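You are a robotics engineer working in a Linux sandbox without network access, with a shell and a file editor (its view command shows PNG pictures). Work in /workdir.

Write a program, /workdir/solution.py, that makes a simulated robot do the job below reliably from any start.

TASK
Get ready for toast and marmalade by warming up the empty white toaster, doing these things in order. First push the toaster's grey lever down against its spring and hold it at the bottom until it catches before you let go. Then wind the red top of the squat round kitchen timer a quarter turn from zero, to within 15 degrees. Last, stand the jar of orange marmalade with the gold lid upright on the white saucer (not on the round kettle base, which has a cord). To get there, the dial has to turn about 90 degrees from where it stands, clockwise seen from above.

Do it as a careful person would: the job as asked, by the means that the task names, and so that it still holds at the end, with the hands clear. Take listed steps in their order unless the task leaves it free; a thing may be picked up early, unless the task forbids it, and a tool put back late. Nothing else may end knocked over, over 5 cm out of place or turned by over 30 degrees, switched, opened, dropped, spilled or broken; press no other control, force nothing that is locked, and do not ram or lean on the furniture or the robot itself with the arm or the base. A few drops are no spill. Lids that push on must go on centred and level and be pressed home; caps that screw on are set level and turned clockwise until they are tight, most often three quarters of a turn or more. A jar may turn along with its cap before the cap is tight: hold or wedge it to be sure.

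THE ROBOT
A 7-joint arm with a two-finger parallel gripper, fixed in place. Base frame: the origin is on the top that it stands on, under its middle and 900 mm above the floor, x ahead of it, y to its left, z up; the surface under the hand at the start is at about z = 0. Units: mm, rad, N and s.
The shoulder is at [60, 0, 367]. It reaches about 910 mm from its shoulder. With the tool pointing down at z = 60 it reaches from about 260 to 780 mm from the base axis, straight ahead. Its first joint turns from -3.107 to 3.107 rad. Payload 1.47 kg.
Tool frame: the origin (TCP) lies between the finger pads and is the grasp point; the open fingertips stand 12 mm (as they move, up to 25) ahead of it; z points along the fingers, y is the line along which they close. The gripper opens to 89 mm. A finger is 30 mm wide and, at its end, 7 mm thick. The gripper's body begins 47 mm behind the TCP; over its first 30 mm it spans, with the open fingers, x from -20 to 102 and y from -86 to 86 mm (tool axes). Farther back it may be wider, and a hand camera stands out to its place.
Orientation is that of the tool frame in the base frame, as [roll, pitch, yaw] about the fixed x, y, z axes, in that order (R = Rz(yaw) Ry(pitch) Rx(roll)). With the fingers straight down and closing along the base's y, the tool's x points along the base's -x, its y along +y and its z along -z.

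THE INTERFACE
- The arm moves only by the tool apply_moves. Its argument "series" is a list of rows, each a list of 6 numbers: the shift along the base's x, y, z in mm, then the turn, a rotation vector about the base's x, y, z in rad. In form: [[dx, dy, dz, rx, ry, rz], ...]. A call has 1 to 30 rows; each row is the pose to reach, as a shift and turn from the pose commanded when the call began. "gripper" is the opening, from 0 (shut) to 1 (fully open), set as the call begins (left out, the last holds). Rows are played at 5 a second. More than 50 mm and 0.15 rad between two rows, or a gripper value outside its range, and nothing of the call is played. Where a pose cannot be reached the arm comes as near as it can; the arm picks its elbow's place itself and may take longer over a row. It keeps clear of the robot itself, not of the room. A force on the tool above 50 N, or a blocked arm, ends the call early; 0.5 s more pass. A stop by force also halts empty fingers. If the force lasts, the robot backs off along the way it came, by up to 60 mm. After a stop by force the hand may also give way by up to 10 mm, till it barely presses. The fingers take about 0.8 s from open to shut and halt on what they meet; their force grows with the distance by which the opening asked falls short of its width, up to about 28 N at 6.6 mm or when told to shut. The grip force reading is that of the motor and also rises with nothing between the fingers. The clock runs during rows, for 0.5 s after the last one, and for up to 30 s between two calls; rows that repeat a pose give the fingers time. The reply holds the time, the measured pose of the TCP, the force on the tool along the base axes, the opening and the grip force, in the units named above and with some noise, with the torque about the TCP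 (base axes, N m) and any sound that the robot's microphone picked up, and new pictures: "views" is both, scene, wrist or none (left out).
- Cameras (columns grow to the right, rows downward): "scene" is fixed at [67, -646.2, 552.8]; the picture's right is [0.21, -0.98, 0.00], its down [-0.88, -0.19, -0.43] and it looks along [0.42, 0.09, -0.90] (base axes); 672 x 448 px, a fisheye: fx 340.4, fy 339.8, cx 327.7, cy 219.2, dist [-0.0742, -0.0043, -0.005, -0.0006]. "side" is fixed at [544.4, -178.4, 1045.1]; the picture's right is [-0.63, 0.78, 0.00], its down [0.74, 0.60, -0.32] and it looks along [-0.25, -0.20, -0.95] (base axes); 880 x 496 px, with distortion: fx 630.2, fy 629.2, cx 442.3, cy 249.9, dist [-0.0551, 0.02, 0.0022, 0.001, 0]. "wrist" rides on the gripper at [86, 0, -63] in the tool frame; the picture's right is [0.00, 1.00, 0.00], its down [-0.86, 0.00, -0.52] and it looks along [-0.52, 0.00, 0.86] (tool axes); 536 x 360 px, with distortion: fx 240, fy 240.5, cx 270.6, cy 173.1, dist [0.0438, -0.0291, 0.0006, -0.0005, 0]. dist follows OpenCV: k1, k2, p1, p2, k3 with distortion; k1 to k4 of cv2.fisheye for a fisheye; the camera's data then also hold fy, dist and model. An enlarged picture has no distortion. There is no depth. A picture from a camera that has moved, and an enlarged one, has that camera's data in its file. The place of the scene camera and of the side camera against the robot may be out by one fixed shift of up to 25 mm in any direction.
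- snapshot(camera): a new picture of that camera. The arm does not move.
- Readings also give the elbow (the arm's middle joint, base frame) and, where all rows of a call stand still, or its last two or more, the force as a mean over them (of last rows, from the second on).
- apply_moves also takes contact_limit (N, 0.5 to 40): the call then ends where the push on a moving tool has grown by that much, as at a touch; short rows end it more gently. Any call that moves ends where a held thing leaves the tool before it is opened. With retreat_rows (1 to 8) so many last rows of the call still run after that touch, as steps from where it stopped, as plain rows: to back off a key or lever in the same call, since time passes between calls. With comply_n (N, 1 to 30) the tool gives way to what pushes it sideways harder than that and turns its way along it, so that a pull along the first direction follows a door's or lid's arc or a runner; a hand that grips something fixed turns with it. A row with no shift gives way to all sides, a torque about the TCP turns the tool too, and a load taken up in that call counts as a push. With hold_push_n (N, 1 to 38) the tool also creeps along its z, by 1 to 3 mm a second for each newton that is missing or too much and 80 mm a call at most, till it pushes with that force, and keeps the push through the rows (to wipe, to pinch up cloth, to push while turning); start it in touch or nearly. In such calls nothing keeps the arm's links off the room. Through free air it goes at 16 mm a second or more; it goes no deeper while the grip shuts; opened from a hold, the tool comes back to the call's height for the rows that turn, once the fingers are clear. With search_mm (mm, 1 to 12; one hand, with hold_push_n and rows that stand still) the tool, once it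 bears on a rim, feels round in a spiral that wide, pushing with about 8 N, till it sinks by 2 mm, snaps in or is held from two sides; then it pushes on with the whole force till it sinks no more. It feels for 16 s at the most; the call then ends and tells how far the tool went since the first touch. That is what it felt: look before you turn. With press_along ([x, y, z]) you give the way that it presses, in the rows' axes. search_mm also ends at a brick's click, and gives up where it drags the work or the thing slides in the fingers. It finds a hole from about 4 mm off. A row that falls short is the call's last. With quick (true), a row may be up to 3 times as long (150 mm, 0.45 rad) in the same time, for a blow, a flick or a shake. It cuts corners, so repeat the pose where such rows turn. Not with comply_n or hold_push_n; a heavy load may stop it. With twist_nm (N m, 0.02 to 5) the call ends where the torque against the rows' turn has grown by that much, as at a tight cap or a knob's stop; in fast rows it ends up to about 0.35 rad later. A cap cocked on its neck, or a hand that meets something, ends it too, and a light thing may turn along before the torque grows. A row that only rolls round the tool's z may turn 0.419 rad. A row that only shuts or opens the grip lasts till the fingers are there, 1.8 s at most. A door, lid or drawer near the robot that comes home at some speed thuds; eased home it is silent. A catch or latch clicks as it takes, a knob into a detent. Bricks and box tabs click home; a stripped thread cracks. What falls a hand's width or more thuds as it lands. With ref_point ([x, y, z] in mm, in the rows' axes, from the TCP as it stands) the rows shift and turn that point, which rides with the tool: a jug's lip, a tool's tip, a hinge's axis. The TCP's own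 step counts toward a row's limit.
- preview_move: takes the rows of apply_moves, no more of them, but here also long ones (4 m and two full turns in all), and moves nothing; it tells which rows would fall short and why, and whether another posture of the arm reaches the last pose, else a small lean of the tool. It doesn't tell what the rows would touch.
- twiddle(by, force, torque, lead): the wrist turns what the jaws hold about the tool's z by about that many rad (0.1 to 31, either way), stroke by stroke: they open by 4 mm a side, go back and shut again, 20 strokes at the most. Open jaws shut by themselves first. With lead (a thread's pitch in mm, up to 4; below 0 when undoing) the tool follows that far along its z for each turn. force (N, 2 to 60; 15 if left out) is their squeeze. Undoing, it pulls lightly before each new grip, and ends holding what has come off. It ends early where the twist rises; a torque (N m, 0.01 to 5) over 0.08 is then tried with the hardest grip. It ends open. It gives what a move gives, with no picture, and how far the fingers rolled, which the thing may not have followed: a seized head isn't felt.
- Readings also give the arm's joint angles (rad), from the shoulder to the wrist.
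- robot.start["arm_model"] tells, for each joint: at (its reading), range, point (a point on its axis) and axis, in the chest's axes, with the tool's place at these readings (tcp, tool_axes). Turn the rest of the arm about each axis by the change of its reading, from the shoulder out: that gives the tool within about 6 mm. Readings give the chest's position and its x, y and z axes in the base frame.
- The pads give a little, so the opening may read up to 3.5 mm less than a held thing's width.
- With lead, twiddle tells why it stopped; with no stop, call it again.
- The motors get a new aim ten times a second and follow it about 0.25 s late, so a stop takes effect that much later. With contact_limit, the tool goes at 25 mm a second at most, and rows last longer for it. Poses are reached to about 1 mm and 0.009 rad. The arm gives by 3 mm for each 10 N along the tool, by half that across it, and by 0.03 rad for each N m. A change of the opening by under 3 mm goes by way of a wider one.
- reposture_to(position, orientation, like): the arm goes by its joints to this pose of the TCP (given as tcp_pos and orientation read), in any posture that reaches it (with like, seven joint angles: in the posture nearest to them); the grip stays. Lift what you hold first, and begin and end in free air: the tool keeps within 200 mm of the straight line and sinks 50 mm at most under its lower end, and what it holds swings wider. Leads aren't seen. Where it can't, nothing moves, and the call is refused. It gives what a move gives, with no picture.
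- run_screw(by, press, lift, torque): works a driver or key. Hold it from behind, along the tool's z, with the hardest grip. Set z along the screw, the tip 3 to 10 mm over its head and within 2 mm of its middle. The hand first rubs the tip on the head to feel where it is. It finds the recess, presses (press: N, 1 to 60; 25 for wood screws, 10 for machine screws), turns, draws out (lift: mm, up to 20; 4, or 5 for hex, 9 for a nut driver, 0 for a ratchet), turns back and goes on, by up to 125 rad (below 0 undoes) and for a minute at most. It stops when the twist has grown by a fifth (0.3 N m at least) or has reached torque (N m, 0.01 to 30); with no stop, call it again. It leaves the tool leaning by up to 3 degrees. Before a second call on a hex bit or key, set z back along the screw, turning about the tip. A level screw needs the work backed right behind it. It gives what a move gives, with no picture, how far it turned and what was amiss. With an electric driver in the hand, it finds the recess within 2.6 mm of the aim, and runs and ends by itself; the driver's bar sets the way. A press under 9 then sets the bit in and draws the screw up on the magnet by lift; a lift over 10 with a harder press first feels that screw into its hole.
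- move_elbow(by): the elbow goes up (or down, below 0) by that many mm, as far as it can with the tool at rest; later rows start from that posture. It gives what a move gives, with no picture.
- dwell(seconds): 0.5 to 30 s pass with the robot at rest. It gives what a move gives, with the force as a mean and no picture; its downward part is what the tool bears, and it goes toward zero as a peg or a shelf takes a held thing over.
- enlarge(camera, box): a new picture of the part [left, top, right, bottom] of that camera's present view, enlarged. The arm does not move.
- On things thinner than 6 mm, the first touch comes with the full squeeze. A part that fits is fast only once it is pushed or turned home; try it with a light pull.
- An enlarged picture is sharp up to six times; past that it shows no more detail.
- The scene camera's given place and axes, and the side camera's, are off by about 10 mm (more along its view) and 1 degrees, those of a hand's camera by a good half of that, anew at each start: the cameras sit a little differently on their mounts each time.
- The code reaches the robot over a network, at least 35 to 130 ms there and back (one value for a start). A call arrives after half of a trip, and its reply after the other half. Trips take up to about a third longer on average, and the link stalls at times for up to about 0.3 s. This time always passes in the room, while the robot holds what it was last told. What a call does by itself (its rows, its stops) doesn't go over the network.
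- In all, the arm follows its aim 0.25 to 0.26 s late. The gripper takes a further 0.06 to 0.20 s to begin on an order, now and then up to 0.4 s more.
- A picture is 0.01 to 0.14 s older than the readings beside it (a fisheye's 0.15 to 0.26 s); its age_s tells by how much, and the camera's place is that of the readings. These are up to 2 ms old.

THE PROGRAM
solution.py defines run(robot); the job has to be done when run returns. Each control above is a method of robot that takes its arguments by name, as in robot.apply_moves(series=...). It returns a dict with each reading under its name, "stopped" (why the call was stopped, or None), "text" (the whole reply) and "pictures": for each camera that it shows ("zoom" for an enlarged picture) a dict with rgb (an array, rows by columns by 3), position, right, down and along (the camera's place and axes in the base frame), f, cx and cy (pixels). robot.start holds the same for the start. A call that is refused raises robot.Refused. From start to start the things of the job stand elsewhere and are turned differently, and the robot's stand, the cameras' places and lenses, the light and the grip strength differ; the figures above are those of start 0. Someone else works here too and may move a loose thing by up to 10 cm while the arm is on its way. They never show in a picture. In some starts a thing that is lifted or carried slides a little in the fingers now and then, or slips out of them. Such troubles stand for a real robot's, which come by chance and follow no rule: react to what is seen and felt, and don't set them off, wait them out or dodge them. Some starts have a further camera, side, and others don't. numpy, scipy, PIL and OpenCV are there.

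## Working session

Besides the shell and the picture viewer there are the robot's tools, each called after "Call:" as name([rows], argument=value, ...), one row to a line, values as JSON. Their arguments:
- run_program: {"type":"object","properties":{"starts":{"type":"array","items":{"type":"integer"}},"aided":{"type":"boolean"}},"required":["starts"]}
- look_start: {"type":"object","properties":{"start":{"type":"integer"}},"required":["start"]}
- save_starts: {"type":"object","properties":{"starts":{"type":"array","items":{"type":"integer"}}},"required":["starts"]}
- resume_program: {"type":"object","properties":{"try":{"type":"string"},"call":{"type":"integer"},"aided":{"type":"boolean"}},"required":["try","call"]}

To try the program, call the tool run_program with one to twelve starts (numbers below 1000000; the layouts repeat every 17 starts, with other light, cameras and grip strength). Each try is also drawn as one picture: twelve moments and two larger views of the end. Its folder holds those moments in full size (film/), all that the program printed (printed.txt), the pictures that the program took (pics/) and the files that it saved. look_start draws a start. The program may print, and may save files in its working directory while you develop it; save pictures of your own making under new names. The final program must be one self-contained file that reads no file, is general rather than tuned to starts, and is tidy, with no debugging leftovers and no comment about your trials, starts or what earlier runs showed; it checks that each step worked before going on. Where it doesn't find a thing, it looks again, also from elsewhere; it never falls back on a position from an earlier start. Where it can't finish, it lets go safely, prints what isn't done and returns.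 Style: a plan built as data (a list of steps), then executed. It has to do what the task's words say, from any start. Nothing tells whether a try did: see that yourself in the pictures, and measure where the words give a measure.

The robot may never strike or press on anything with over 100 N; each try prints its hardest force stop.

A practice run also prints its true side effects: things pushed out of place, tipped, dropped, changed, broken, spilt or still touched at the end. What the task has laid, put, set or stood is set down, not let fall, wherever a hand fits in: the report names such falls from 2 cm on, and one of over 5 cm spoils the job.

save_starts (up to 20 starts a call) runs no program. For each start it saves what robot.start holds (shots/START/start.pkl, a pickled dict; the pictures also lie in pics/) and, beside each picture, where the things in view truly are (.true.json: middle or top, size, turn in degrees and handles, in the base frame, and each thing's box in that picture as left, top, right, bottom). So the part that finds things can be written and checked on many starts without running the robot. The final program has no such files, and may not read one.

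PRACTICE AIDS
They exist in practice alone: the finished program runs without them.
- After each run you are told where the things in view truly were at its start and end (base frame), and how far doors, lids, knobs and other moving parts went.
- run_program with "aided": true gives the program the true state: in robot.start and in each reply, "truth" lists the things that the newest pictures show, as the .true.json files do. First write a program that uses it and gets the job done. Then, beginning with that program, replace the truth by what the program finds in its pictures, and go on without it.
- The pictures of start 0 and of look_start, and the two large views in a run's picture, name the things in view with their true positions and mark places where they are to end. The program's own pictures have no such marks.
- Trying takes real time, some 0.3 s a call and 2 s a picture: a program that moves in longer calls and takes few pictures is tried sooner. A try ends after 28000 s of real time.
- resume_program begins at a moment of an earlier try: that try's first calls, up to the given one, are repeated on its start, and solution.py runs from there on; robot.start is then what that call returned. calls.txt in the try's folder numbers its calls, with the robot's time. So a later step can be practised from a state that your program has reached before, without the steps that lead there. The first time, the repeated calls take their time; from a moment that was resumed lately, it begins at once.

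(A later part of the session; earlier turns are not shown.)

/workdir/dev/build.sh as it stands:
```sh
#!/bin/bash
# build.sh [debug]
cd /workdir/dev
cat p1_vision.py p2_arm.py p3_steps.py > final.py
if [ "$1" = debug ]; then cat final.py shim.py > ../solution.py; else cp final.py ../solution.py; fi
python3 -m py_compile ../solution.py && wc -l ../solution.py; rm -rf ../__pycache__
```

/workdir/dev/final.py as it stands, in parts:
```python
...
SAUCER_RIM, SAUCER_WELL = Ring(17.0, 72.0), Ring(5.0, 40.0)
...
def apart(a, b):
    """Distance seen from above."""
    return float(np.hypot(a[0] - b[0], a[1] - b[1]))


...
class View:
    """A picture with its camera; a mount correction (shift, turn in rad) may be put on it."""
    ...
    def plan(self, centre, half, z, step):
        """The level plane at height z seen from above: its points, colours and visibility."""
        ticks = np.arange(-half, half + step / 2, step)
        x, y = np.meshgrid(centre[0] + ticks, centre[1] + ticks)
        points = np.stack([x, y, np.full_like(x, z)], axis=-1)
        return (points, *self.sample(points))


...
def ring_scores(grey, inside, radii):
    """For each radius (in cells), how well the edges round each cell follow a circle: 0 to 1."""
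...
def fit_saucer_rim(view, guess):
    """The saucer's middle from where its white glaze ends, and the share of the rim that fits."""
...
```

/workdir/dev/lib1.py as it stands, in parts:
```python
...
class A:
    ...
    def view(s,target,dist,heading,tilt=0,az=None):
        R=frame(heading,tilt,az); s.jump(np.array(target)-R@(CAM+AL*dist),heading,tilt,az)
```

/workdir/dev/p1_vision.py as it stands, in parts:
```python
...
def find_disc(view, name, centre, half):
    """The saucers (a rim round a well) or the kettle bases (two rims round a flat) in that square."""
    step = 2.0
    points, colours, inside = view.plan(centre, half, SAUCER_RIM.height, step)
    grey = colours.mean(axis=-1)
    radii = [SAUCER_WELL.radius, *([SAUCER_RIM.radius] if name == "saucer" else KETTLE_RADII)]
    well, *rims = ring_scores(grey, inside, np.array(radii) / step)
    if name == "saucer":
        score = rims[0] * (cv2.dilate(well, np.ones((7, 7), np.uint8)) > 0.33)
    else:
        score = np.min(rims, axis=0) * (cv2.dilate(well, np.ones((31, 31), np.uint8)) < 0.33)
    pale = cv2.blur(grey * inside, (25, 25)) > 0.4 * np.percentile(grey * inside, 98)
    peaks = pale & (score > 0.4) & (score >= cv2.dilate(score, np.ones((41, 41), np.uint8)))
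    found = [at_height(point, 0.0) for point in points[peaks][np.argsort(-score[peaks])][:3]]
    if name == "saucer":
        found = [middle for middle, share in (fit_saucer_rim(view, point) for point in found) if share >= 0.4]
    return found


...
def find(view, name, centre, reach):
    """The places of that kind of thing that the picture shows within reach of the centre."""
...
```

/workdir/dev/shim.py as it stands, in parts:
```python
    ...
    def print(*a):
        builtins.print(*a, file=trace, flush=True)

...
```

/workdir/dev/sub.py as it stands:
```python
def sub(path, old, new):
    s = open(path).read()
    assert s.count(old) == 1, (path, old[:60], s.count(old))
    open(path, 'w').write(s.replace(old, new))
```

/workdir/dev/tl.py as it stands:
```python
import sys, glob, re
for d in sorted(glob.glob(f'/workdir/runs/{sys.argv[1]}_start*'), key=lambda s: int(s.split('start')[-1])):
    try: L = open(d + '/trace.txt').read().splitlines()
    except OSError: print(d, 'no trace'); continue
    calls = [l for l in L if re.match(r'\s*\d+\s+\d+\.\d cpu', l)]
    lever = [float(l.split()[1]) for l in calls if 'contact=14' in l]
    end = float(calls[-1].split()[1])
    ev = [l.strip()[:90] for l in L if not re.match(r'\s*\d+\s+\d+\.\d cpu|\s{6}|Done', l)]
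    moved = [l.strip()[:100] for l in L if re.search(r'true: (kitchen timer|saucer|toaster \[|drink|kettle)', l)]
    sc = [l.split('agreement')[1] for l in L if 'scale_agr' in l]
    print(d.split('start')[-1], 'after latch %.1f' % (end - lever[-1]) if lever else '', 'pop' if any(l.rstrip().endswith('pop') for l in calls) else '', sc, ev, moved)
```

Call:
run_program(starts=[0,1,12,13,14,15,16,17,18,19,20,21], aided=true)

```text
start 0: the program ran to its end; ended at 76 s after 61 calls; force stops 0; side effects: none; picture: runs/010_start0/film.png
truly, at the start (base frame, mm): toaster lever middle [666.0, -393.0, 120.0], slid to -0.0 (shut 0.0, open 58.0); dial middle [279.0, -235.0, 48.0], turned to 0.0 degrees (shut 0.0, open 355.0); orange marmalade jar middle [283.0, -456.0, 52.0], turned -156.0 degrees; saucer middle [561.0, -588.0, 10.0], turned 45.0 degrees; lid middle [283.0, -455.0, 100.0], turned -156.0 degrees; drink bottle cap middle [349.0, -26.0, 195.0], turned -93.0 degrees; kitchen timer middle [279.0, -235.0, 17.0], turned 43.0 degrees
truly, at the end (base frame, mm): toaster lever middle [666.0, -393.0, 62.0], slid to 57.7 (shut 0.0, open 58.0); dial middle [278.0, -236.0, 48.0], turned to 91.1 degrees (shut 0.0, open 355.0); orange marmalade jar middle [562.0, -589.0, 57.0], turned -142.0 degrees; saucer middle [561.0, -588.0, 10.0], turned 45.0 degrees; lid middle [562.0, -589.0, 105.0], turned -142.0 degrees; browning dial middle [572.0, -387.0, 52.0], turned to 0.0 degrees (shut 0.0, open 270.0); toaster middle [707.0, -382.0, 89.0], turned -75.0 degrees; kettle base middle [469.0, -359.0, 12.0], turned -83.0 degrees; toaster cord middle [815.0, -291.0, 161.0]; kettle cord middle [653.0, -167.0, 96.0]; kitchen timer middle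 [278.0, -236.0, 17.0], turned 43.0 degrees
truly, parts that move: toaster lever slides from 0 (shut) to 58 (open) mm: -0 at the start, -0 to 57.9 on the way, 57.7 at the end; dial turns from 0 (shut) to 355 (open) degrees: 0 at the start, 0 to 93.1 on the way, 91.1 at the end; browning dial turns from 0 (shut) to 270 (open) degrees: 0 at the start, 0 to 0 on the way, 0 at the end; toaster cancel button slides from 0 (shut) to 4 (open) mm: -0 at the start, -0 to -0 on the way, -0 at the end

start 1: the program ran to its end; ended at 80 s after 61 calls; force stops 0; side effects: none; picture: runs/010_start1/film.png
truly, at the start (base frame, mm): toaster lever middle [737.0, -463.0, 120.0], slid to -0.0 (shut 0.0, open 58.0); dial middle [270.0, -317.0, 48.0], turned to 0.0 degrees (shut 0.0, open 355.0); orange marmalade jar middle [317.0, -500.0, 52.0], turned 52.0 degrees; saucer middle [573.0, -672.0, 10.0], turned -45.0 degrees; drink bottle cap middle [419.0, -97.0, 195.0], turned -93.0 degrees; drink bottle middle [419.0, -97.0, 102.0], turned -93.0 degrees; thyme jar lid middle [577.0, -104.0, 130.0], turned -53.0 degrees; cloves jar lid middle [542.0, -58.0, 130.0], turned -53.0 degrees; chilli jar lid middle [507.0, -12.0, 130.0], turned -53.0 degrees; oregano jar lid middle [558.0, -119.0, 78.0], turned -53.0 degrees; cumin jar lid middle [523.0, -73.0, 78.0], turned -53.0 degrees; paprika jar lid middle [488.0, -26.0, 78.0], turned -53.0 degrees; thyme jar middle [605.0, -83.0, 106.0], turned -53.0 degrees; cloves jar middle [570.0, -37.0, 106.0], turned -53.0 degrees; garlic jar lid middle [389.0, 54.0, 114.0], turned -47.0 degrees; mustard powder box middle [502.0, 118.0, 254.0], turned -73.0 degrees
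truly, at the end (base frame, mm): toaster lever middle [737.0, -463.0, 62.0], slid to 57.7 (shut 0.0, open 58.0); dial middle [269.0, -318.0, 48.0], turned to 90.1 degrees (shut 0.0, open 355.0); orange marmalade jar middle [573.0, -670.0, 57.0], turned 56.0 degrees; saucer middle [573.0, -672.0, 10.0], turned -45.0 degrees; lid middle [573.0, -670.0, 105.0], turned 56.0 degrees; toaster cancel button middle [661.0, -517.0, 52.0], slid to -0.0 (shut 0.0, open 4.0); browning dial middle [643.0, -458.0, 52.0], turned to 0.0 degrees (shut 0.0, open 270.0); kettle base middle [540.0, -429.0, 12.0], turned -83.0 degrees; toaster middle [778.0, -452.0, 89.0], turned -75.0 degrees; toaster cord middle [886.0, -361.0, 161.0]; kettle cord middle [724.0, -237.0, 96.0]
truly, parts that move: toaster lever slides from 0 (shut) to 58 (open) mm: -0 at the start, -0 to 58 on the way, 57.7 at the end; dial turns from 0 (shut) to 355 (open) degrees: 0 at the start, 0 to 92.4 on the way, 90.1 at the end; browning dial turns from 0 (shut) to 270 (open) degrees: 0 at the start, 0 to 0 on the way, 0 at the end; toaster cancel button slides from 0 (shut) to 4 (open) mm: -0 at the start, -0 to -0 on the way, -0 at the end

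start 12: the program ran to its end; ended at 79 s after 61 calls; force stops 0; side effects: none; picture: runs/010_start12/film.png
truly, at the start (base frame, mm): toaster lever middle [737.0, -463.0, 120.0], slid to -0.0 (shut 0.0, open 58.0); dial middle [275.0, -433.0, 48.0], turned to 0.0 degrees (shut 0.0, open 355.0); orange marmalade jar middle [388.0, -581.0, 52.0], turned 35.0 degrees; saucer middle [573.0, -672.0, 10.0], turned -45.0 degrees; lid middle [389.0, -580.0, 100.0], turned 35.0 degrees; kitchen timer middle [275.0, -433.0, 17.0], turned -62.0 degrees; drink bottle cap middle [419.0, -97.0, 195.0], turned -93.0 degrees
truly, at the end (base frame, mm): toaster lever middle [737.0, -463.0, 62.0], slid to 57.7 (shut 0.0, open 58.0); dial middle [274.0, -433.0, 48.0], turned to 91.0 degrees (shut 0.0, open 355.0); orange marmalade jar middle [572.0, -673.0, 57.0], turned 44.0 degrees; saucer middle [573.0, -672.0, 10.0], turned -45.0 degrees; lid middle [572.0, -673.0, 105.0], turned 44.0 degrees; toaster cancel button middle [661.0, -517.0, 52.0], slid to -0.0 (shut 0.0, open 4.0); browning dial middle [643.0, -458.0, 52.0], turned to 0.0 degrees (shut 0.0, open 270.0); kettle base middle [540.0, -429.0, 12.0], turned -83.0 degrees; toaster middle [778.0, -452.0, 89.0], turned -75.0 degrees; kitchen timer middle [274.0, -433.0, 17.0], turned -63.0 degrees; toaster cord middle [886.0, -361.0, 161.0]
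truly, parts that move: toaster lever slides from 0 (shut) to 58 (open) mm: -0 at the start, -0 to 58 on the way, 57.7 at the end; dial turns from 0 (shut) to 355 (open) degrees: 0 at the start, 0 to 93 on the way, 91 at the end; browning dial turns from 0 (shut) to 270 (open) degrees: 0 at the start, 0 to 0 on the way, 0 at the end; toaster cancel button slides from 0 (shut) to 4 (open) mm: -0 at the start, -0 to -0 on the way, -0 at the end

start 13: the program ran to its end; ended at 78 s after 61 calls; force stops 0; side effects: none; picture: runs/010_start13/film.png
truly, at the start (base frame, mm): toaster lever middle [701.0, -428.0, 120.0], slid to -0.0 (shut 0.0, open 58.0); dial middle [243.0, -390.0, 48.0], turned to 0.0 degrees (shut 0.0, open 355.0); orange marmalade jar middle [331.0, -505.0, 52.0], turned 68.0 degrees; saucer middle [537.0, -636.0, 10.0], turned -45.0 degrees; drink bottle cap middle [384.0, -62.0, 195.0], turned -93.0 degrees; lid middle [331.0, -505.0, 100.0], turned 68.0 degrees; drink bottle middle [384.0, -62.0, 102.0], turned -93.0 degrees; kitchen timer middle [243.0, -390.0, 17.0], turned -1.0 degrees; thyme jar lid middle [542.0, -69.0, 130.0], turned -53.0 degrees; cloves jar lid middle [507.0, -23.0, 130.0], turned -53.0 degrees
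truly, at the end (base frame, mm): toaster lever middle [701.0, -428.0, 62.0], slid to 57.7 (shut 0.0, open 58.0); dial middle [243.0, -392.0, 48.0], turned to 91.3 degrees (shut 0.0, open 355.0); orange marmalade jar middle [533.0, -635.0, 57.0], turned 76.0 degrees; saucer middle [537.0, -636.0, 10.0], turned -45.0 degrees; lid middle [533.0, -635.0, 105.0], turned 76.0 degrees; toaster cancel button middle [626.0, -482.0, 52.0], slid to -0.0 (shut 0.0, open 4.0); browning dial middle [607.0, -422.0, 52.0], turned to 0.0 degrees (shut 0.0, open 270.0); kettle base middle [504.0, -394.0, 12.0], turned -83.0 degrees; toaster middle [742.0, -417.0, 89.0], turned -75.0 degrees; kitchen timer middle [243.0, -392.0, 17.0], turned -1.0 degrees; toaster cord middle [850.0, -326.0, 161.0]
truly, parts that move: toaster lever slides from 0 (shut) to 58 (open) mm: -0 at the start, -0 to 57.9 on the way, 57.7 at the end; dial turns from 0 (shut) to 355 (open) degrees: 0 at the start, 0 to 93.2 on the way, 91.3 at the end; browning dial turns from 0 (shut) to 270 (open) degrees: 0 at the start, 0 to 0 on the way, 0 at the end; toaster cancel button slides from 0 (shut) to 4 (open) mm: -0 at the start, -0 to -0 on the way, -0 at the end

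start 14: the program ran to its end; ended at 80 s after 62 calls; force stops 0; side effects: none; picture: runs/010_start14/film.png
truly, at the start (base frame, mm): toaster lever middle [702.0, -428.0, 120.0], slid to -0.0 (shut 0.0, open 58.0); dial middle [238.0, -378.0, 48.0], turned to 0.0 degrees (shut 0.0, open 355.0); orange marmalade jar middle [346.0, -526.0, 52.0], turned 54.0 degrees; saucer middle [538.0, -636.0, 10.0], turned -45.0 degrees; lid middle [346.0, -525.0, 100.0], turned 54.0 degrees; kitchen timer middle [238.0, -378.0, 17.0], turned -180.0 degrees
truly, at the end (base frame, mm): toaster lever middle [702.0, -428.0, 62.0], slid to 57.7 (shut 0.0, open 58.0); dial middle [239.0, -378.0, 48.0], turned to 90.1 degrees (shut 0.0, open 355.0); orange marmalade jar middle [538.0, -638.0, 57.0], turned 63.0 degrees; saucer middle [538.0, -636.0, 10.0], turned -45.0 degrees; lid middle [538.0, -638.0, 105.0], turned 63.0 degrees; toaster cancel button middle [626.0, -481.0, 52.0], slid to -0.0 (shut 0.0, open 4.0); browning dial middle [607.0, -422.0, 52.0], turned to 0.0 degrees (shut 0.0, open 270.0); kettle base middle [504.0, -394.0, 12.0], turned -83.0 degrees; toaster middle [742.0, -417.0, 89.0], turned -75.0 degrees; kitchen timer middle [239.0, -378.0, 17.0], turned 180.0 degrees; toaster cord middle [851.0, -326.0, 161.0]
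truly, parts that move: toaster lever slides from 0 (shut) to 58 (open) mm: -0 at the start, -0 to 57.9 on the way, 57.7 at the end; dial turns from 0 (shut) to 355 (open) degrees: 0 at the start, 0 to 92.3 on the way, 90.1 at the end; browning dial turns from 0 (shut) to 270 (open) degrees: 0 at the start, 0 to 0 on the way, 0 at the end; toaster cancel button slides from 0 (shut) to 4 (open) mm: -0 at the start, -0 to -0 on the way, -0 at the end

start 15: the program ran to its end; ended at 79 s after 61 calls; force stops 0; side effects: none; picture: runs/010_start15/film.png
truly, at the start (base frame, mm): toaster lever middle [701.0, -428.0, 120.0], slid to -0.0 (shut 0.0, open 58.0); dial middle [192.0, -327.0, 48.0], turned to 0.0 degrees (shut 0.0, open 355.0); orange marmalade jar middle [383.0, -563.0, 52.0], turned -129.0 degrees; saucer middle [537.0, -636.0, 10.0], turned -45.0 degrees; kitchen timer middle [192.0, -327.0, 17.0], turned -29.0 degrees; lid middle [383.0, -563.0, 100.0], turned -129.0 degrees
truly, at the end (base frame, mm): toaster lever middle [702.0, -428.0, 62.0], slid to 57.7 (shut 0.0, open 58.0); dial middle [193.0, -327.0, 48.0], turned to 90.3 degrees (shut 0.0, open 355.0); orange marmalade jar middle [537.0, -638.0, 57.0], turned -124.0 degrees; saucer middle [537.0, -636.0, 10.0], turned -45.0 degrees; lid middle [537.0, -638.0, 105.0], turned -124.0 degrees; toaster cancel button middle [626.0, -482.0, 52.0], slid to -0.0 (shut 0.0, open 4.0); browning dial middle [607.0, -422.0, 52.0], turned to 0.0 degrees (shut 0.0, open 270.0); kettle base middle [504.0, -394.0, 12.0], turned -83.0 degrees; toaster middle [742.0, -417.0, 89.0], turned -75.0 degrees; toaster cord middle [850.0, -326.0, 161.0]
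truly, parts that move: toaster lever slides from 0 (shut) to 58 (open) mm: -0 at the start, -0 to 58 on the way, 57.7 at the end; dial turns from 0 (shut) to 355 (open) degrees: 0 at the start, 0 to 92.9 on the way, 90.3 at the end; browning dial turns from 0 (shut) to 270 (open) degrees: 0 at the start, 0 to 0 on the way, 0 at the end; toaster cancel button slides from 0 (shut) to 4 (open) mm: -0 at the start, -0 to -0 on the way, -0 at the end

start 16: the program ran to its end; ended at 78 s after 61 calls; force stops 0; side effects: none; picture: runs/010_start16/film.png
truly, at the start (base frame, mm): toaster lever middle [737.0, -463.0, 120.0], slid to -0.0 (shut 0.0, open 58.0); dial middle [291.0, -361.0, 48.0], turned to 0.0 degrees (shut 0.0, open 355.0); orange marmalade jar middle [408.0, -591.0, 52.0], turned 124.0 degrees; saucer middle [573.0, -672.0, 10.0], turned -45.0 degrees; drink bottle cap middle [419.0, -97.0, 195.0], turned -93.0 degrees; drink bottle middle [419.0, -97.0, 102.0], turned -93.0 degrees; kitchen timer middle [291.0, -361.0, 17.0], turned 56.0 degrees; thyme jar lid middle [577.0, -105.0, 130.0], turned -53.0 degrees; lid middle [408.0, -590.0, 100.0], turned 124.0 degrees; cloves jar lid middle [542.0, -58.0, 130.0], turned -53.0 degrees
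truly, at the end (base frame, mm): toaster lever middle [737.0, -464.0, 62.0], slid to 57.7 (shut 0.0, open 58.0); dial middle [293.0, -362.0, 48.0], turned to 89.8 degrees (shut 0.0, open 355.0); orange marmalade jar middle [575.0, -672.0, 57.0], turned 132.0 degrees; saucer middle [573.0, -672.0, 10.0], turned -45.0 degrees; lid middle [575.0, -672.0, 105.0], turned 132.0 degrees; toaster cancel button middle [661.0, -517.0, 52.0], slid to -0.0 (shut 0.0, open 4.0); browning dial middle [642.0, -458.0, 52.0], turned to 0.0 degrees (shut 0.0, open 270.0); kettle base middle [540.0, -429.0, 12.0], turned -83.0 degrees; toaster middle [778.0, -453.0, 89.0], turned -75.0 degrees; kitchen timer middle [293.0, -362.0, 17.0], turned 54.0 degrees; toaster cord middle [886.0, -362.0, 161.0]
truly, parts that move: toaster lever slides from 0 (shut) to 58 (open) mm: -0 at the start, -0 to 58 on the way, 57.7 at the end; dial turns from 0 (shut) to 355 (open) degrees: 0 at the start, 0 to 92 on the way, 89.8 at the end; browning dial turns from 0 (shut) to 270 (open) degrees: 0 at the start, 0 to 0 on the way, 0 at the end; toaster cancel button slides from 0 (shut) to 4 (open) mm: -0 at the start, -0 to -0 on the way, -0 at the end

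start 17: the program ran to its end; ended at 83 s after 63 calls; force stops 0; side effects: none; picture: runs/010_start17/film.png
truly, at the start (base frame, mm): toaster lever middle [666.0, -393.0, 120.0], slid to -0.0 (shut 0.0, open 58.0); dial middle [279.0, -235.0, 48.0], turned to 0.0 degrees (shut 0.0, open 355.0); orange marmalade jar middle [283.0, -456.0, 52.0], turned -156.0 degrees; saucer middle [562.0, -588.0, 10.0], turned 45.0 degrees; drink bottle cap middle [349.0, -26.0, 195.0], turned -93.0 degrees; kettle plug middle [730.0, -128.0, 358.0], turned -45.0 degrees; thyme jar lid middle [507.0, -34.0, 130.0], turned -53.0 degrees; cloves jar lid middle [472.0, 13.0, 130.0], turned -53.0 degrees; toaster plug middle [774.0, -172.0, 358.0], turned -45.0 degrees; oregano jar lid middle [487.0, -48.0, 78.0], turned -53.0 degrees; chilli jar lid middle [437.0, 59.0, 130.0], turned -53.0 degrees; drink bottle middle [349.0, -26.0, 102.0], turned -93.0 degrees; thyme jar middle [534.0, -13.0, 106.0], turned -53.0 degrees; cumin jar lid middle [452.0, -2.0, 78.0], turned -53.0 degrees; cloves jar middle [499.0, 34.0, 106.0], turned -53.0 degrees; kettle cord middle [653.0, -166.0, 96.0]
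truly, at the end (base frame, mm): toaster lever middle [666.0, -393.0, 62.0], slid to 57.7 (shut 0.0, open 58.0); dial middle [281.0, -235.0, 48.0], turned to 90.3 degrees (shut 0.0, open 355.0); orange marmalade jar middle [560.0, -589.0, 57.0], turned -142.0 degrees; saucer middle [562.0, -588.0, 10.0], turned 45.0 degrees; lid middle [560.0, -589.0, 105.0], turned -142.0 degrees; toaster cancel button middle [591.0, -446.0, 52.0], slid to -0.0 (shut 0.0, open 4.0); browning dial middle [572.0, -387.0, 52.0], turned to 0.0 degrees (shut 0.0, open 270.0); toaster middle [707.0, -382.0, 89.0], turned -75.0 degrees; kettle base middle [469.0, -358.0, 12.0], turned -83.0 degrees; toaster cord middle [815.0, -291.0, 161.0]; kettle cord middle [653.0, -166.0, 96.0]; kitchen timer middle [281.0, -235.0, 17.0], turned 42.0 degrees
truly, parts that move: toaster lever slides from 0 (shut) to 58 (open) mm: -0 at the start, -0 to 57.9 on the way, 57.7 at the end; dial turns from 0 (shut) to 355 (open) degrees: 0 at the start, 0 to 92.6 on the way, 90.3 at the end; browning dial turns from 0 (shut) to 270 (open) degrees: 0 at the start, 0 to 0 on the way, 0 at the end; toaster cancel button slides from 0 (shut) to 4 (open) mm: -0 at the start, -0 to -0 on the way, -0 at the end

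start 18: the program ran to its end; ended at 81 s after 61 calls; force stops 0; side effects: none; picture: runs/010_start18/film.png
truly, at the start (base frame, mm): toaster lever middle [737.0, -463.0, 120.0], slid to -0.0 (shut 0.0, open 58.0); dial middle [270.0, -317.0, 48.0], turned to 0.0 degrees (shut 0.0, open 355.0); orange marmalade jar middle [317.0, -500.0, 52.0], turned 52.0 degrees; saucer middle [573.0, -672.0, 10.0], turned -45.0 degrees; drink bottle cap middle [419.0, -97.0, 195.0], turned -93.0 degrees; thyme jar lid middle [577.0, -104.0, 130.0], turned -53.0 degrees; drink bottle middle [419.0, -97.0, 102.0], turned -93.0 degrees; cloves jar lid middle [542.0, -58.0, 130.0], turned -53.0 degrees; chilli jar lid middle [507.0, -12.0, 130.0], turned -53.0 degrees; kettle plug middle [801.0, -199.0, 358.0], turned -45.0 degrees; oregano jar lid middle [558.0, -119.0, 78.0], turned -53.0 degrees; cumin jar lid middle [523.0, -73.0, 78.0], turned -53.0 degrees; thyme jar middle [605.0, -83.0, 106.0], turned -53.0 degrees; lid middle [318.0, -500.0, 100.0], turned 52.0 degrees; paprika jar lid middle [488.0, -26.0, 78.0], turned -53.0 degrees; mustard powder box middle [502.0, 118.0, 254.0], turned -73.0 degrees
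truly, at the end (base frame, mm): toaster lever middle [737.0, -463.0, 62.0], slid to 57.7 (shut 0.0, open 58.0); dial middle [270.0, -318.0, 48.0], turned to 88.9 degrees (shut 0.0, open 355.0); orange marmalade jar middle [574.0, -673.0, 57.0], turned 61.0 degrees; saucer middle [573.0, -672.0, 10.0], turned -45.0 degrees; lid middle [574.0, -673.0, 105.0], turned 61.0 degrees; toaster cancel button middle [661.0, -517.0, 52.0], slid to -0.0 (shut 0.0, open 4.0); browning dial middle [643.0, -458.0, 52.0], turned to 0.0 degrees (shut 0.0, open 270.0); kettle base middle [540.0, -429.0, 12.0], turned -83.0 degrees; toaster middle [778.0, -452.0, 89.0], turned -75.0 degrees; toaster cord middle [886.0, -361.0, 161.0]
truly, parts that move: toaster lever slides from 0 (shut) to 58 (open) mm: -0 at the start, -0 to 58 on the way, 57.7 at the end; dial turns from 0 (shut) to 355 (open) degrees: 0 at the start, 0 to 91.1 on the way, 88.9 at the end; browning dial turns from 0 (shut) to 270 (open) degrees: 0 at the start, 0 to 0 on the way, 0 at the end; toaster cancel button slides from 0 (shut) to 4 (open) mm: -0 at the start, -0 to -0 on the way, -0 at the end

start 19: the program ran to its end; ended at 79 s after 61 calls; force stops 0; side effects: none; picture: runs/010_start19/film.png
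truly, at the start (base frame, mm): toaster lever middle [702.0, -428.0, 120.0], slid to -0.0 (shut 0.0, open 58.0); dial middle [289.0, -287.0, 48.0], turned to 0.0 degrees (shut 0.0, open 355.0); orange marmalade jar middle [396.0, -600.0, 52.0], turned 132.0 degrees; saucer middle [538.0, -636.0, 10.0], turned -45.0 degrees; drink bottle cap middle [384.0, -61.0, 195.0], turned -93.0 degrees; kitchen timer middle [289.0, -287.0, 17.0], turned -79.0 degrees; drink bottle middle [384.0, -61.0, 102.0], turned -93.0 degrees; thyme jar lid middle [542.0, -69.0, 130.0], turned -53.0 degrees; lid middle [397.0, -599.0, 100.0], turned 132.0 degrees; cloves jar lid middle [507.0, -23.0, 130.0], turned -53.0 degrees; oregano jar lid middle [523.0, -84.0, 78.0], turned -53.0 degrees; kettle base middle [504.0, -394.0, 12.0], turned -83.0 degrees
truly, at the end (base frame, mm): toaster lever middle [702.0, -428.0, 62.0], slid to 57.7 (shut 0.0, open 58.0); dial middle [289.0, -287.0, 48.0], turned to 91.1 degrees (shut 0.0, open 355.0); orange marmalade jar middle [536.0, -636.0, 57.0], turned 140.0 degrees; saucer middle [538.0, -636.0, 10.0], turned -45.0 degrees; lid middle [536.0, -636.0, 105.0], turned 140.0 degrees; toaster cancel button middle [626.0, -481.0, 52.0], slid to -0.0 (shut 0.0, open 4.0); browning dial middle [607.0, -422.0, 52.0], turned to 0.0 degrees (shut 0.0, open 270.0); kettle base middle [504.0, -394.0, 12.0], turned -83.0 degrees; toaster middle [742.0, -417.0, 89.0], turned -75.0 degrees; kitchen timer middle [289.0, -287.0, 17.0], turned -79.0 degrees; toaster cord middle [851.0, -326.0, 161.0]
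truly, parts that move: toaster lever slides from 0 (shut) to 58 (open) mm: -0 at the start, -0 to 57.9 on the way, 57.7 at the end; dial turns from 0 (shut) to 355 (open) degrees: 0 at the start, 0 to 93 on the way, 91.1 at the end; browning dial turns from 0 (shut) to 270 (open) degrees: 0 at the start, 0 to 0 on the way, 0 at the end; toaster cancel button slides from 0 (shut) to 4 (open) mm: -0 at the start, -0 to -0 on the way, -0 at the end

start 20: the program ran to its end; ended at 77 s after 62 calls; force stops 0; side effects: none; picture: runs/010_start20/film.png
truly, at the start (base frame, mm): toaster lever middle [702.0, -428.0, 120.0], slid to -0.0 (shut 0.0, open 58.0); dial middle [130.0, -318.0, 48.0], turned to 0.0 degrees (shut 0.0, open 355.0); orange marmalade jar middle [376.0, -536.0, 52.0], turned -133.0 degrees; saucer middle [538.0, -636.0, 10.0], turned -45.0 degrees; drink bottle cap middle [384.0, -61.0, 195.0], turned -93.0 degrees; mustard powder box middle [467.0, 153.0, 254.0], turned -73.0 degrees; chilli jar lid middle [472.0, 23.0, 130.0], turned -53.0 degrees; cloves jar lid middle [507.0, -23.0, 130.0], turned -53.0 degrees; thyme jar lid middle [542.0, -69.0, 130.0], turned -53.0 degrees; drink bottle middle [384.0, -61.0, 102.0], turned -93.0 degrees; garlic jar lid middle [353.0, 89.0, 114.0], turned -47.0 degrees; pestle middle [418.0, 222.0, 271.0], turned -75.0 degrees; paprika jar lid middle [453.0, 9.0, 78.0], turned -53.0 degrees; cumin jar lid middle [488.0, -37.0, 78.0], turned -53.0 degrees; chilli jar middle [500.0, 44.0, 106.0], turned -53.0 degrees; cloves jar middle [535.0, -2.0, 106.0], turned -53.0 degrees
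truly, at the end (base frame, mm): toaster lever middle [702.0, -428.0, 62.0], slid to 57.7 (shut 0.0, open 58.0); dial middle [128.0, -318.0, 48.0], turned to 90.6 degrees (shut 0.0, open 355.0); orange marmalade jar middle [530.0, -628.0, 57.0], turned -128.0 degrees; saucer middle [538.0, -636.0, 10.0], turned -45.0 degrees; lid middle [530.0, -628.0, 105.0], turned -128.0 degrees; toaster cancel button middle [626.0, -481.0, 52.0], slid to -0.0 (shut 0.0, open 4.0); browning dial middle [607.0, -422.0, 52.0], turned to 0.0 degrees (shut 0.0, open 270.0); kettle base middle [504.0, -394.0, 12.0], turned -83.0 degrees; toaster middle [742.0, -417.0, 89.0], turned -75.0 degrees; toaster cord middle [851.0, -326.0, 161.0]
truly, parts that move: toaster lever slides from 0 (shut) to 58 (open) mm: -0 at the start, -0 to 58 on the way, 57.7 at the end; dial turns from 0 (shut) to 355 (open) degrees: 0 at the start, 0 to 92.8 on the way, 90.6 at the end; browning dial turns from 0 (shut) to 270 (open) degrees: 0 at the start, 0 to 0 on the way, 0 at the end; toaster cancel button slides from 0 (shut) to 4 (open) mm: -0 at the start, -0 to -0 on the way, -0 at the end

start 21: the program ran to its end; ended at 77 s after 61 calls; force stops 0; side effects: none; picture: runs/010_start21/film.png
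truly, at the start (base frame, mm): toaster lever middle [701.0, -428.0, 120.0], slid to -0.0 (shut 0.0, open 58.0); dial middle [263.0, -259.0, 48.0], turned to 0.0 degrees (shut 0.0, open 355.0); orange marmalade jar middle [393.0, -579.0, 52.0], turned -63.0 degrees; saucer middle [537.0, -636.0, 10.0], turned -45.0 degrees; drink bottle cap middle [384.0, -62.0, 195.0], turned -93.0 degrees; kitchen timer middle [263.0, -259.0, 17.0], turned 108.0 degrees; lid middle [393.0, -578.0, 100.0], turned -63.0 degrees; drink bottle middle [384.0, -62.0, 102.0], turned -93.0 degrees; thyme jar lid middle [542.0, -69.0, 130.0], turned -53.0 degrees; kettle base middle [504.0, -394.0, 12.0], turned -83.0 degrees; cloves jar lid middle [507.0, -23.0, 130.0], turned -53.0 degrees; oregano jar lid middle [523.0, -84.0, 78.0], turned -53.0 degrees; browning dial middle [607.0, -422.0, 52.0], turned to 0.0 degrees (shut 0.0, open 270.0); cumin jar lid middle [488.0, -37.0, 78.0], turned -53.0 degrees
truly, at the end (base frame, mm): toaster lever middle [702.0, -428.0, 62.0], slid to 57.7 (shut 0.0, open 58.0); dial middle [263.0, -259.0, 48.0], turned to 90.5 degrees (shut 0.0, open 355.0); orange marmalade jar middle [535.0, -636.0, 57.0], turned -56.0 degrees; saucer middle [537.0, -636.0, 10.0], turned -45.0 degrees; lid middle [535.0, -636.0, 105.0], turned -56.0 degrees; toaster cancel button middle [626.0, -482.0, 52.0], slid to -0.0 (shut 0.0, open 4.0); browning dial middle [607.0, -422.0, 52.0], turned to 0.0 degrees (shut 0.0, open 270.0); kettle base middle [504.0, -394.0, 12.0], turned -83.0 degrees; toaster middle [742.0, -417.0, 89.0], turned -75.0 degrees; toaster cord middle [850.0, -326.0, 161.0]
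truly, parts that move: toaster lever slides from 0 (shut) to 58 (open) mm: -0 at the start, -0 to 58 on the way, 57.7 at the end; dial turns from 0 (shut) to 355 (open) degrees: 0 at the start, 0 to 92.6 on the way, 90.5 at the end; browning dial turns from 0 (shut) to 270 (open) degrees: 0 at the start, 0 to 0 on the way, 0 at the end; toaster cancel button slides from 0 (shut) to 4 (open) mm: -0 at the start, -0 to -0 on the way, -0 at the end
```

```bash
cd /workdir; python3 dev/tl.py 010; sed -n '/Done: wind/,$p' runs/010_start20/trace.txt | cut -c1-170
```

```text
0 after latch 29.0  [' (92, 0.92, 0.62)'] [] []
1 after latch 30.5  [' (92, 0.93, 0.6)'] [] []
12 after latch 29.8  [' (94, 0.89, 0.74)'] [] []
13 after latch 28.1  [' (93, 0.96, 0.75)'] [] []
14 after latch 31.7  [' (92, 0.87, 0.69)'] [] []
15 after latch 30.1  [' (92, 0.81, 0.7)'] [] []
16 after latch 29.1  [' (93, 0.79, 0.67)'] ['time_s: 50.8', 'tcp_pos: [585.2, -503.3, 252.7]', 'orientation: [-2.448, 0.0, -1.311]', 'wrist_force: [0.5, 1.2, 0.2]', 'moment: [-0.01, -0.01, -0.03]', 'width: 0.0', 'grip_force: 20.2', 'joint angles: [-0.99, 0.813, 0.106, 1.236, 0.712, 0.941, -0.003]', 'elbow: [198.9, -206.7, 529.8]', "joints allow a turn about the tool's z of: [3.142, -3.665]", 'chest position: [0.1, 0.1, 366.9]', 'chest axes: [[1.0, -0.0001, 0.0], [0.0001, 1.'] []
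17 after latch 32.1  [' (91, 0.95, 0.62)'] [] []
18 after latch 30.8  [' (91, 0.85, 0.72)'] ['time_s: 51.9', 'tcp_pos: [585.0, -505.5, 252.6]', 'orientation: [-2.443, 0.0, -1.311]', 'wrist_force: [0.1, 0.6, -0.1]', 'moment: [-0.02, -0.04, 0.03]', 'width: 0.0', 'grip_force: 20.3', 'joint angles: [-0.993, 0.819, 0.106, 1.227, 0.719, 0.942, -0.009]', 'elbow: [199.6, -206.3, 526.1]', "joints allow a turn about the tool's z of: [3.142, -3.665]", 'chest position: [-0.2, -0.2, 367.0]', 'chest axes: [[1.0, 0.0, 0.0], [0.0, 1.0, 0'] []
19 after latch 29.7  [' (92, 0.92, 0.76)'] [] []
20 after latch 29.2  [' (91, 0.9, 0.6)'] [] []
21 after latch 29.1  [' (93, 0.92, 0.72)'] [] []
Done: wind the timer a quarter turn.
      best_swing 0.0
 49  65.8 cpu 0.0 repos  [356, -501, 196]  F [0.0, 0.1, 0.7] w 88.7 [-1.0, 0.5, -0.0, 2.4, -0.0, -0.6, 0.0]  
      see timer MISSED 
      see saucer [536.8, -634.3, 0.0] [-1.2, 1.7]
      see jar [375.3, -535.0, 0.0] [-0.7, 1.0]
 51  67.0 cpu 0.0 apply2 gripper=1.0 [358, -510, 146] err 2.8 F [-0.2, -0.6, -0.1] w 88.7 [-1.0, 0.6, -0.0, 2.3, -0.0, -0.7, 0.0]  
      see timer MISSED 
      see saucer [536.6, -634.0, 0.0] [-1.4, 2.0]
      see jar [375.4, -534.9, 0.0] [-0.6, 1.1]
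 53  68.5 cpu 0.0 apply4  [373, -527, 72] err 2.3 F [0.8, 0.1, -0.1] w 88.7 [-1.0, 0.9, -0.0, 2.1, -0.0, -0.8, 0.0]  
 54  70.2 cpu 0.0 apply1 gripper=0.0 [373, -527, 72] err 0.2 F [-0.1, -0.4, 0.2] w 70.1 [-1.0, 0.9, -0.0, 2.1, -0.0, -0.8, 0.0]  
      find_held_jar [377.1, -534.1, -0.0]
      see saucer [536.0, -634.1, 0.0] [-2.0, 1.9]
      best_swing 0.0
 56  71.7 cpu 0.1 apply4  [424, -560, 114] err 2.7 F [0.8, 0.0, -1.7] w 70.1 [-1.0, 0.9, -0.0, 2.0, -0.0, -0.6, 0.0]  
      true: orange marmalade jar [378.0, -535.0, 52.0] -> [430.0, -568.0, 94.0] yaw -132.0 -130.0 tilt 0
      find_held_jar [427.9, -566.3, 42.1]
      see saucer [536.6, -634.6, 0.0] [-1.4, 1.4]
 58  74.0 cpu 0.0 apply5  [530, -628, 112] err 2.8 F [-1.3, 1.6, 1.6] w 60.3 [-0.9, 1.1, 0.0, 1.4, -0.0, -0.3, 0.0]  
      true: orange marmalade jar [429.0, -568.0, 93.0] -> [530.0, -628.0, 57.0] yaw -130.0 -128.0 tilt 1
 59  75.0 cpu 0.0 apply11 contact=3.0 [530, -628, 111] err 51.2 F [1.6, -0.4, 0.7] w 60.3 [-0.9, 1.1, 0.0, 1.4, -0.0, -0.3, 0.0] stopped in row 2: the force on the tool c
      find_held_jar [530.0, -627.4, 3.2]
      see saucer MISSED 
 61  77.1 cpu 0.0 apply4 gripper=1.0 [516, -609, 196] err 0.9 F [0.3, 0.4, 0.2] w 88.4 [-0.9, 0.8, 0.0, 1.6, -0.0, -0.2, 0.0]  
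      see saucer MISSED 
      find_held_jar [529.5, -626.4, 1.6]
Done: stand the jar on the saucer.
```

```bash
cd /workdir
cd dev && cat > ds.py <<'E'
import sys, json, glob, re, cv2, numpy as np, importlib.util
spec = importlib.util.spec_from_file_location('f', '/workdir/dev/final.py'); f = importlib.util.module_from_spec(spec); spec.loader.exec_module(f)
def load(p):
    d = json.load(open(p[:-4] + '.json')); d['rgb'] = cv2.imread(p)[..., ::-1]; return d
def runs(pat):
    for d in sorted(glob.glob(f'/workdir/runs/{pat}')):
        try: txt = open(d + '/trace.txt').read()
        except OSError: txt = open(d + '/printed.txt').read()
        m = re.findall(r'mount \[([^\]]*)\] \[([^\]]*)\]', txt)
        if not m: continue
        m = m[-1]
        mount = np.array([*map(float, m[0].split()), *np.radians(list(map(float, m[1].split())))])
        true = {}
        for n in ('saucer', 'timer', 'jar', 'toaster'):
            s = re.search(r'see %s (\[[^\]]*\]) (\[[^\]]*\])' % n, txt)
            if s: true[n] = np.array([*(np.array(eval(s[1]))[:2] - eval(s[2])), 0.0])
        yield d, mount, true, txt
E
cat > t15.py <<'E'
from ds import *
from multiprocessing import Pool
def rim_only(view, centre, half):
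    step = 2.0
    points, colours, inside = view.plan(centre, half, f.SAUCER_RIM.height, step)
    grey = colours.mean(axis=-1)
    well, rim, k1, k2 = f.ring_scores(grey, inside, np.array([40., 72., 76., 90.]) / step)
    peaks = (rim > 0.15) & (rim >= cv2.dilate(rim, np.ones((41, 41), np.uint8)))
    out = []
    w = cv2.dilate(well, np.ones((7, 7), np.uint8)); kk = cv2.dilate(k2, np.ones((9, 9), np.uint8))
    for i, j in sorted(zip(*np.nonzero(peaks)), key=lambda ij: -rim[ij])[:4]:
        m, share = f.fit_saucer_rim(view, points[i, j])
        out.append((m, share, rim[i, j], w[i, j], kk[i, j]))
    return out
def one(a):
    d, mount, true = a
    res = []
    pics = sorted(glob.glob(d + '/pics/*_wrist.png'))
    for k, p in enumerate(pics[-7:]):
        v = f.View(load(p), mount)
        for m, share, rim, w, kk in rim_only(v, true['saucer'], 300):
            res.append((k, f.apart(m, true['saucer']), share, rim, w, kk, p[14:]))
    return res
if __name__ == '__main__':
    R = sum(Pool(4).map(one, [r[:3] for r in runs('010*')] + [r[:3] for r in runs('008*')]), [])
    for k in range(7):
        T = np.array([r[1:6] for r in R if r[0] == k and r[1] < 12])
        print(k, len(T), 'min', np.round(T.min(0), 2) if len(T) else '', 'med', np.round(np.median(T, 0), 2) if len(T) else '', 'max', np.round(T.max(0), 2) if len(T) else '')
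    for r in sorted([r for r in R if r[1] >= 12 and r[2] > 0.2], key=lambda r: -r[2])[:30]: print(r[0], np.round(r[1:6], 2), r[6])
E
nproc; python3 t15.py
```

```text
2
0 8 min [2.23 0.36 0.43 0.11 0.23] med [4.59 0.55 0.49 0.43 0.37] max [9.25 1.   0.89 0.69 0.51]
1 24 min [0.19 0.79 0.78 0.59 0.39] med [1.89 0.9  0.88 0.65 0.63] max [4.5  1.   0.93 0.72 0.66]
2 23 min [0.32 0.51 0.51 0.48 0.24] med [1.97 0.88 0.87 0.67 0.58] max [4.88 0.98 0.92 0.72 0.65]
3 20 min [0.46 0.34 0.38 0.32 0.14] med [2.51 0.85 0.73 0.67 0.41] max [7.14 0.99 0.86 0.74 0.49]
4 24 min [0.28 0.76 0.61 0.59 0.24] med [1.49 0.84 0.76 0.66 0.47] max [2.91 0.97 0.89 0.74 0.62]
5 15 min [0.55 0.17 0.49 0.25 0.18] med [2.59 0.31 0.53 0.38 0.33] max [10.53  0.43  0.6   0.58  0.39]
6 24 min [0.07 0.85 0.83 0.49 0.51] med [1.24 0.96 0.89 0.58 0.66] max [2.49 1.   0.92 0.8  0.7 ]
0 [245.75   0.87   0.59  -0.     0.58] 008_start8/pics/061_wrist.png
1 [2.4438e+02 8.2000e-01 5.5000e-01 3.0000e-02 4.9000e-01] 010_start1/pics/060_wrist.png
0 [2.445e+02 7.800e-01 5.700e-01 3.000e-02 5.700e-01] 010_start12/pics/056_wrist.png
0 [2.4356e+02 7.2000e-01 5.6000e-01 8.0000e-02 5.4000e-01] 010_start13/pics/057_wrist.png
0 [2.453e+02 6.200e-01 3.600e-01 7.000e-02 2.800e-01] 010_start1/pics/056_wrist.png
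1 [ 2.4161e+02  5.9000e-01  5.9000e-01 -2.0000e-02  4.4000e-01] 010_start13/pics/060_wrist.png
1 [2.4947e+02 5.9000e-01 5.7000e-01 1.0000e-02 5.1000e-01] 010_start17/pics/062_wrist.png
1 [2.4675e+02 5.7000e-01 5.8000e-01 2.0000e-02 4.8000e-01] 010_start0/pics/060_wrist.png
2 [2.4375e+02 5.6000e-01 5.2000e-01 6.0000e-02 4.2000e-01] 008_start7/pics/066_wrist.png
0 [247.74   0.55   0.33  -0.     0.37] 008_start2/pics/060_wrist.png
0 [2.7099e+02 5.5000e-01 3.1000e-01 2.0000e-02 2.6000e-01] 008_start6/pics/060_wrist.png
4 [124.45   0.54   0.61   0.38   0.14] 010_start16/pics/068_wrist.png
2 [2.3596e+02 5.3000e-01 3.2000e-01 3.0000e-02 1.6000e-01] 008_start2/pics/066_wrist.png
2 [2.4845e+02 5.2000e-01 5.1000e-01 1.0000e-01 4.4000e-01] 010_start17/pics/064_wrist.png
0 [2.3936e+02 5.2000e-01 4.8000e-01 7.0000e-02 4.9000e-01] 008_start5/pics/061_wrist.png
2 [2.432e+02 5.100e-01 5.400e-01 4.000e-02 4.100e-01] 010_start13/pics/062_wrist.png
2 [2.493e+02 5.000e-01 5.000e-01 7.000e-02 3.900e-01] 010_start0/pics/062_wrist.png
4 [132.77   0.5    0.62   0.41   0.25] 010_start14/pics/069_wrist.png
1 [2.4396e+02 4.9000e-01 5.1000e-01 8.0000e-02 5.0000e-01] 010_start14/pics/061_wrist.png
2 [ 2.1024e+02  4.8000e-01  3.1000e-01 -0.0000e+00  1.9000e-01] 008_start1/pics/081_wrist.png
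0 [2.4617e+02 4.8000e-01 2.8000e-01 1.4000e-01 3.2000e-01] 010_start18/pics/056_wrist.png
4 [125.48   0.47   0.61   0.41   0.26] 008_start3/pics/072_wrist.png
4 [131.73   0.46   0.68   0.38   0.18] 010_start19/pics/068_wrist.png
4 [163.89   0.45   0.59   0.38   0.28] 010_start15/pics/068_wrist.png
2 [2.4222e+02 4.4000e-01 5.4000e-01 2.0000e-02 4.6000e-01] 010_start1/pics/062_wrist.png
1 [2.4047e+02 4.3000e-01 5.6000e-01 1.4000e-01 5.4000e-01] 008_start3/pics/063_wrist.png
2 [2.4091e+02 4.2000e-01 3.1000e-01 2.0000e-02 2.3000e-01] 010_start14/pics/063_wrist.png
4 [137.09   0.42   0.55   0.32   0.15] 008_start7/pics/072_wrist.png
0 [ 2.3938e+02  4.1000e-01  2.3000e-01 -9.0000e-02  1.5000e-01] 010_start15/pics/057_wrist.png
4 [ 1.6221e+02  4.0000e-01  3.3000e-01 -1.0000e-02  1.3000e-01] 008_start4/pics/073_wrist.png
```

```bash
cd /workdir/dev && cp final.py old_final.py && python3 - <<'E'
from sub import sub
sub('p1_vision.py', '''    pale = cv2.blur(grey * inside, (25, 25)) > 0.4 * np.percentile(grey * inside, 98)
''', '''    white = colours.min(axis=-1) * inside
    brim = cv2.circle(np.zeros((71, 71), np.float32), (35, 35), round(56 / step), 1.0, round(20 / step))
    pale = cv2.filter2D(white, -1, brim / brim.sum()) > 0.33 * np.percentile(white, 98)
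''')
E
./build.sh debug; cat > t16.py <<'E'
from ds import *
from multiprocessing import Pool
spec = importlib.util.spec_from_file_location('o', '/workdir/dev/old_final.py'); o = importlib.util.module_from_spec(spec); spec.loader.exec_module(o)
def one(a):
    d, mount, true = a
    res = []
    pics = sorted(glob.glob(d + '/pics/*_wrist.png'))
    for k, p in enumerate(pics):
        if 8 < k < len(pics) - 6: continue
        for tag, m in (('new', f), ('old', o)):
            v = m.View(load(p), mount)
            fd = m.find(v, 'saucer', f.SHOULDER, 950.) if k <= 4 else m.find(v, 'saucer', true['saucer'], 235.)
            res.append((tag, k if k <= 8 else k - len(pics), [f.apart(x, true['saucer']) for x in fd], p[14:]))
    return res
if __name__ == '__main__':
    R = sum(Pool(2).map(one, [r[:3] for r in runs('010*')] + [r[:3] for r in runs('008*')]), [])
    for k in sorted({r[1] for r in R}):
        s = ''
        for tag in ('old', 'new'):
            Q = [r[2] for r in R if r[0] == tag and r[1] == k]
            good = [min(q) for q in Q if q and min(q) < 15]
            s += f'  {tag}: {len(good)}/{len(Q)} max {max(good, default=0):.1f} false {sum(x >= 15 for q in Q for x in q)}'
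        print(k, s)
    print([(r[0], r[3], np.round(r[2]).tolist()) for r in R if any(x >= 15 for x in r[2])])
E
time python3 t16.py
```

```text
1146 ../solution.py
-6   old: 24/24 max 4.4 false 0  new: 24/24 max 4.4 false 0
-5   old: 23/24 max 4.9 false 0  new: 23/24 max 4.9 false 0
-4   old: 19/24 max 6.6 false 0  new: 19/24 max 6.6 false 0
-3   old: 24/24 max 2.9 false 1  new: 24/24 max 2.9 false 0
-2   old: 0/24 max 0.0 false 0  new: 0/24 max 0.0 false 0
-1   old: 0/24 max 0.0 false 0  new: 24/24 max 2.5 false 0
0   old: 17/24 max 9.4 false 0  new: 17/24 max 9.4 false 0
1   old: 15/24 max 4.1 false 0  new: 15/24 max 4.1 false 0
2   old: 24/24 max 3.7 false 0  new: 24/24 max 3.7 false 0
3   old: 16/24 max 6.0 false 0  new: 16/24 max 6.0 false 0
4   old: 18/24 max 6.3 false 0  new: 18/24 max 6.3 false 0
5   old: 24/24 max 5.3 false 0  new: 24/24 max 5.3 false 0
6   old: 24/24 max 3.0 false 0  new: 24/24 max 3.0 false 0
7   old: 23/24 max 2.6 false 0  new: 23/24 max 2.6 false 0
8   old: 9/24 max 7.0 false 0  new: 9/24 max 7.0 false 0
[('old', '010_start15/pics/068_wrist.png', [2.0, 164.0])]
real	0m44.113s
user	1m22.725s
sys	0m4.072s
```

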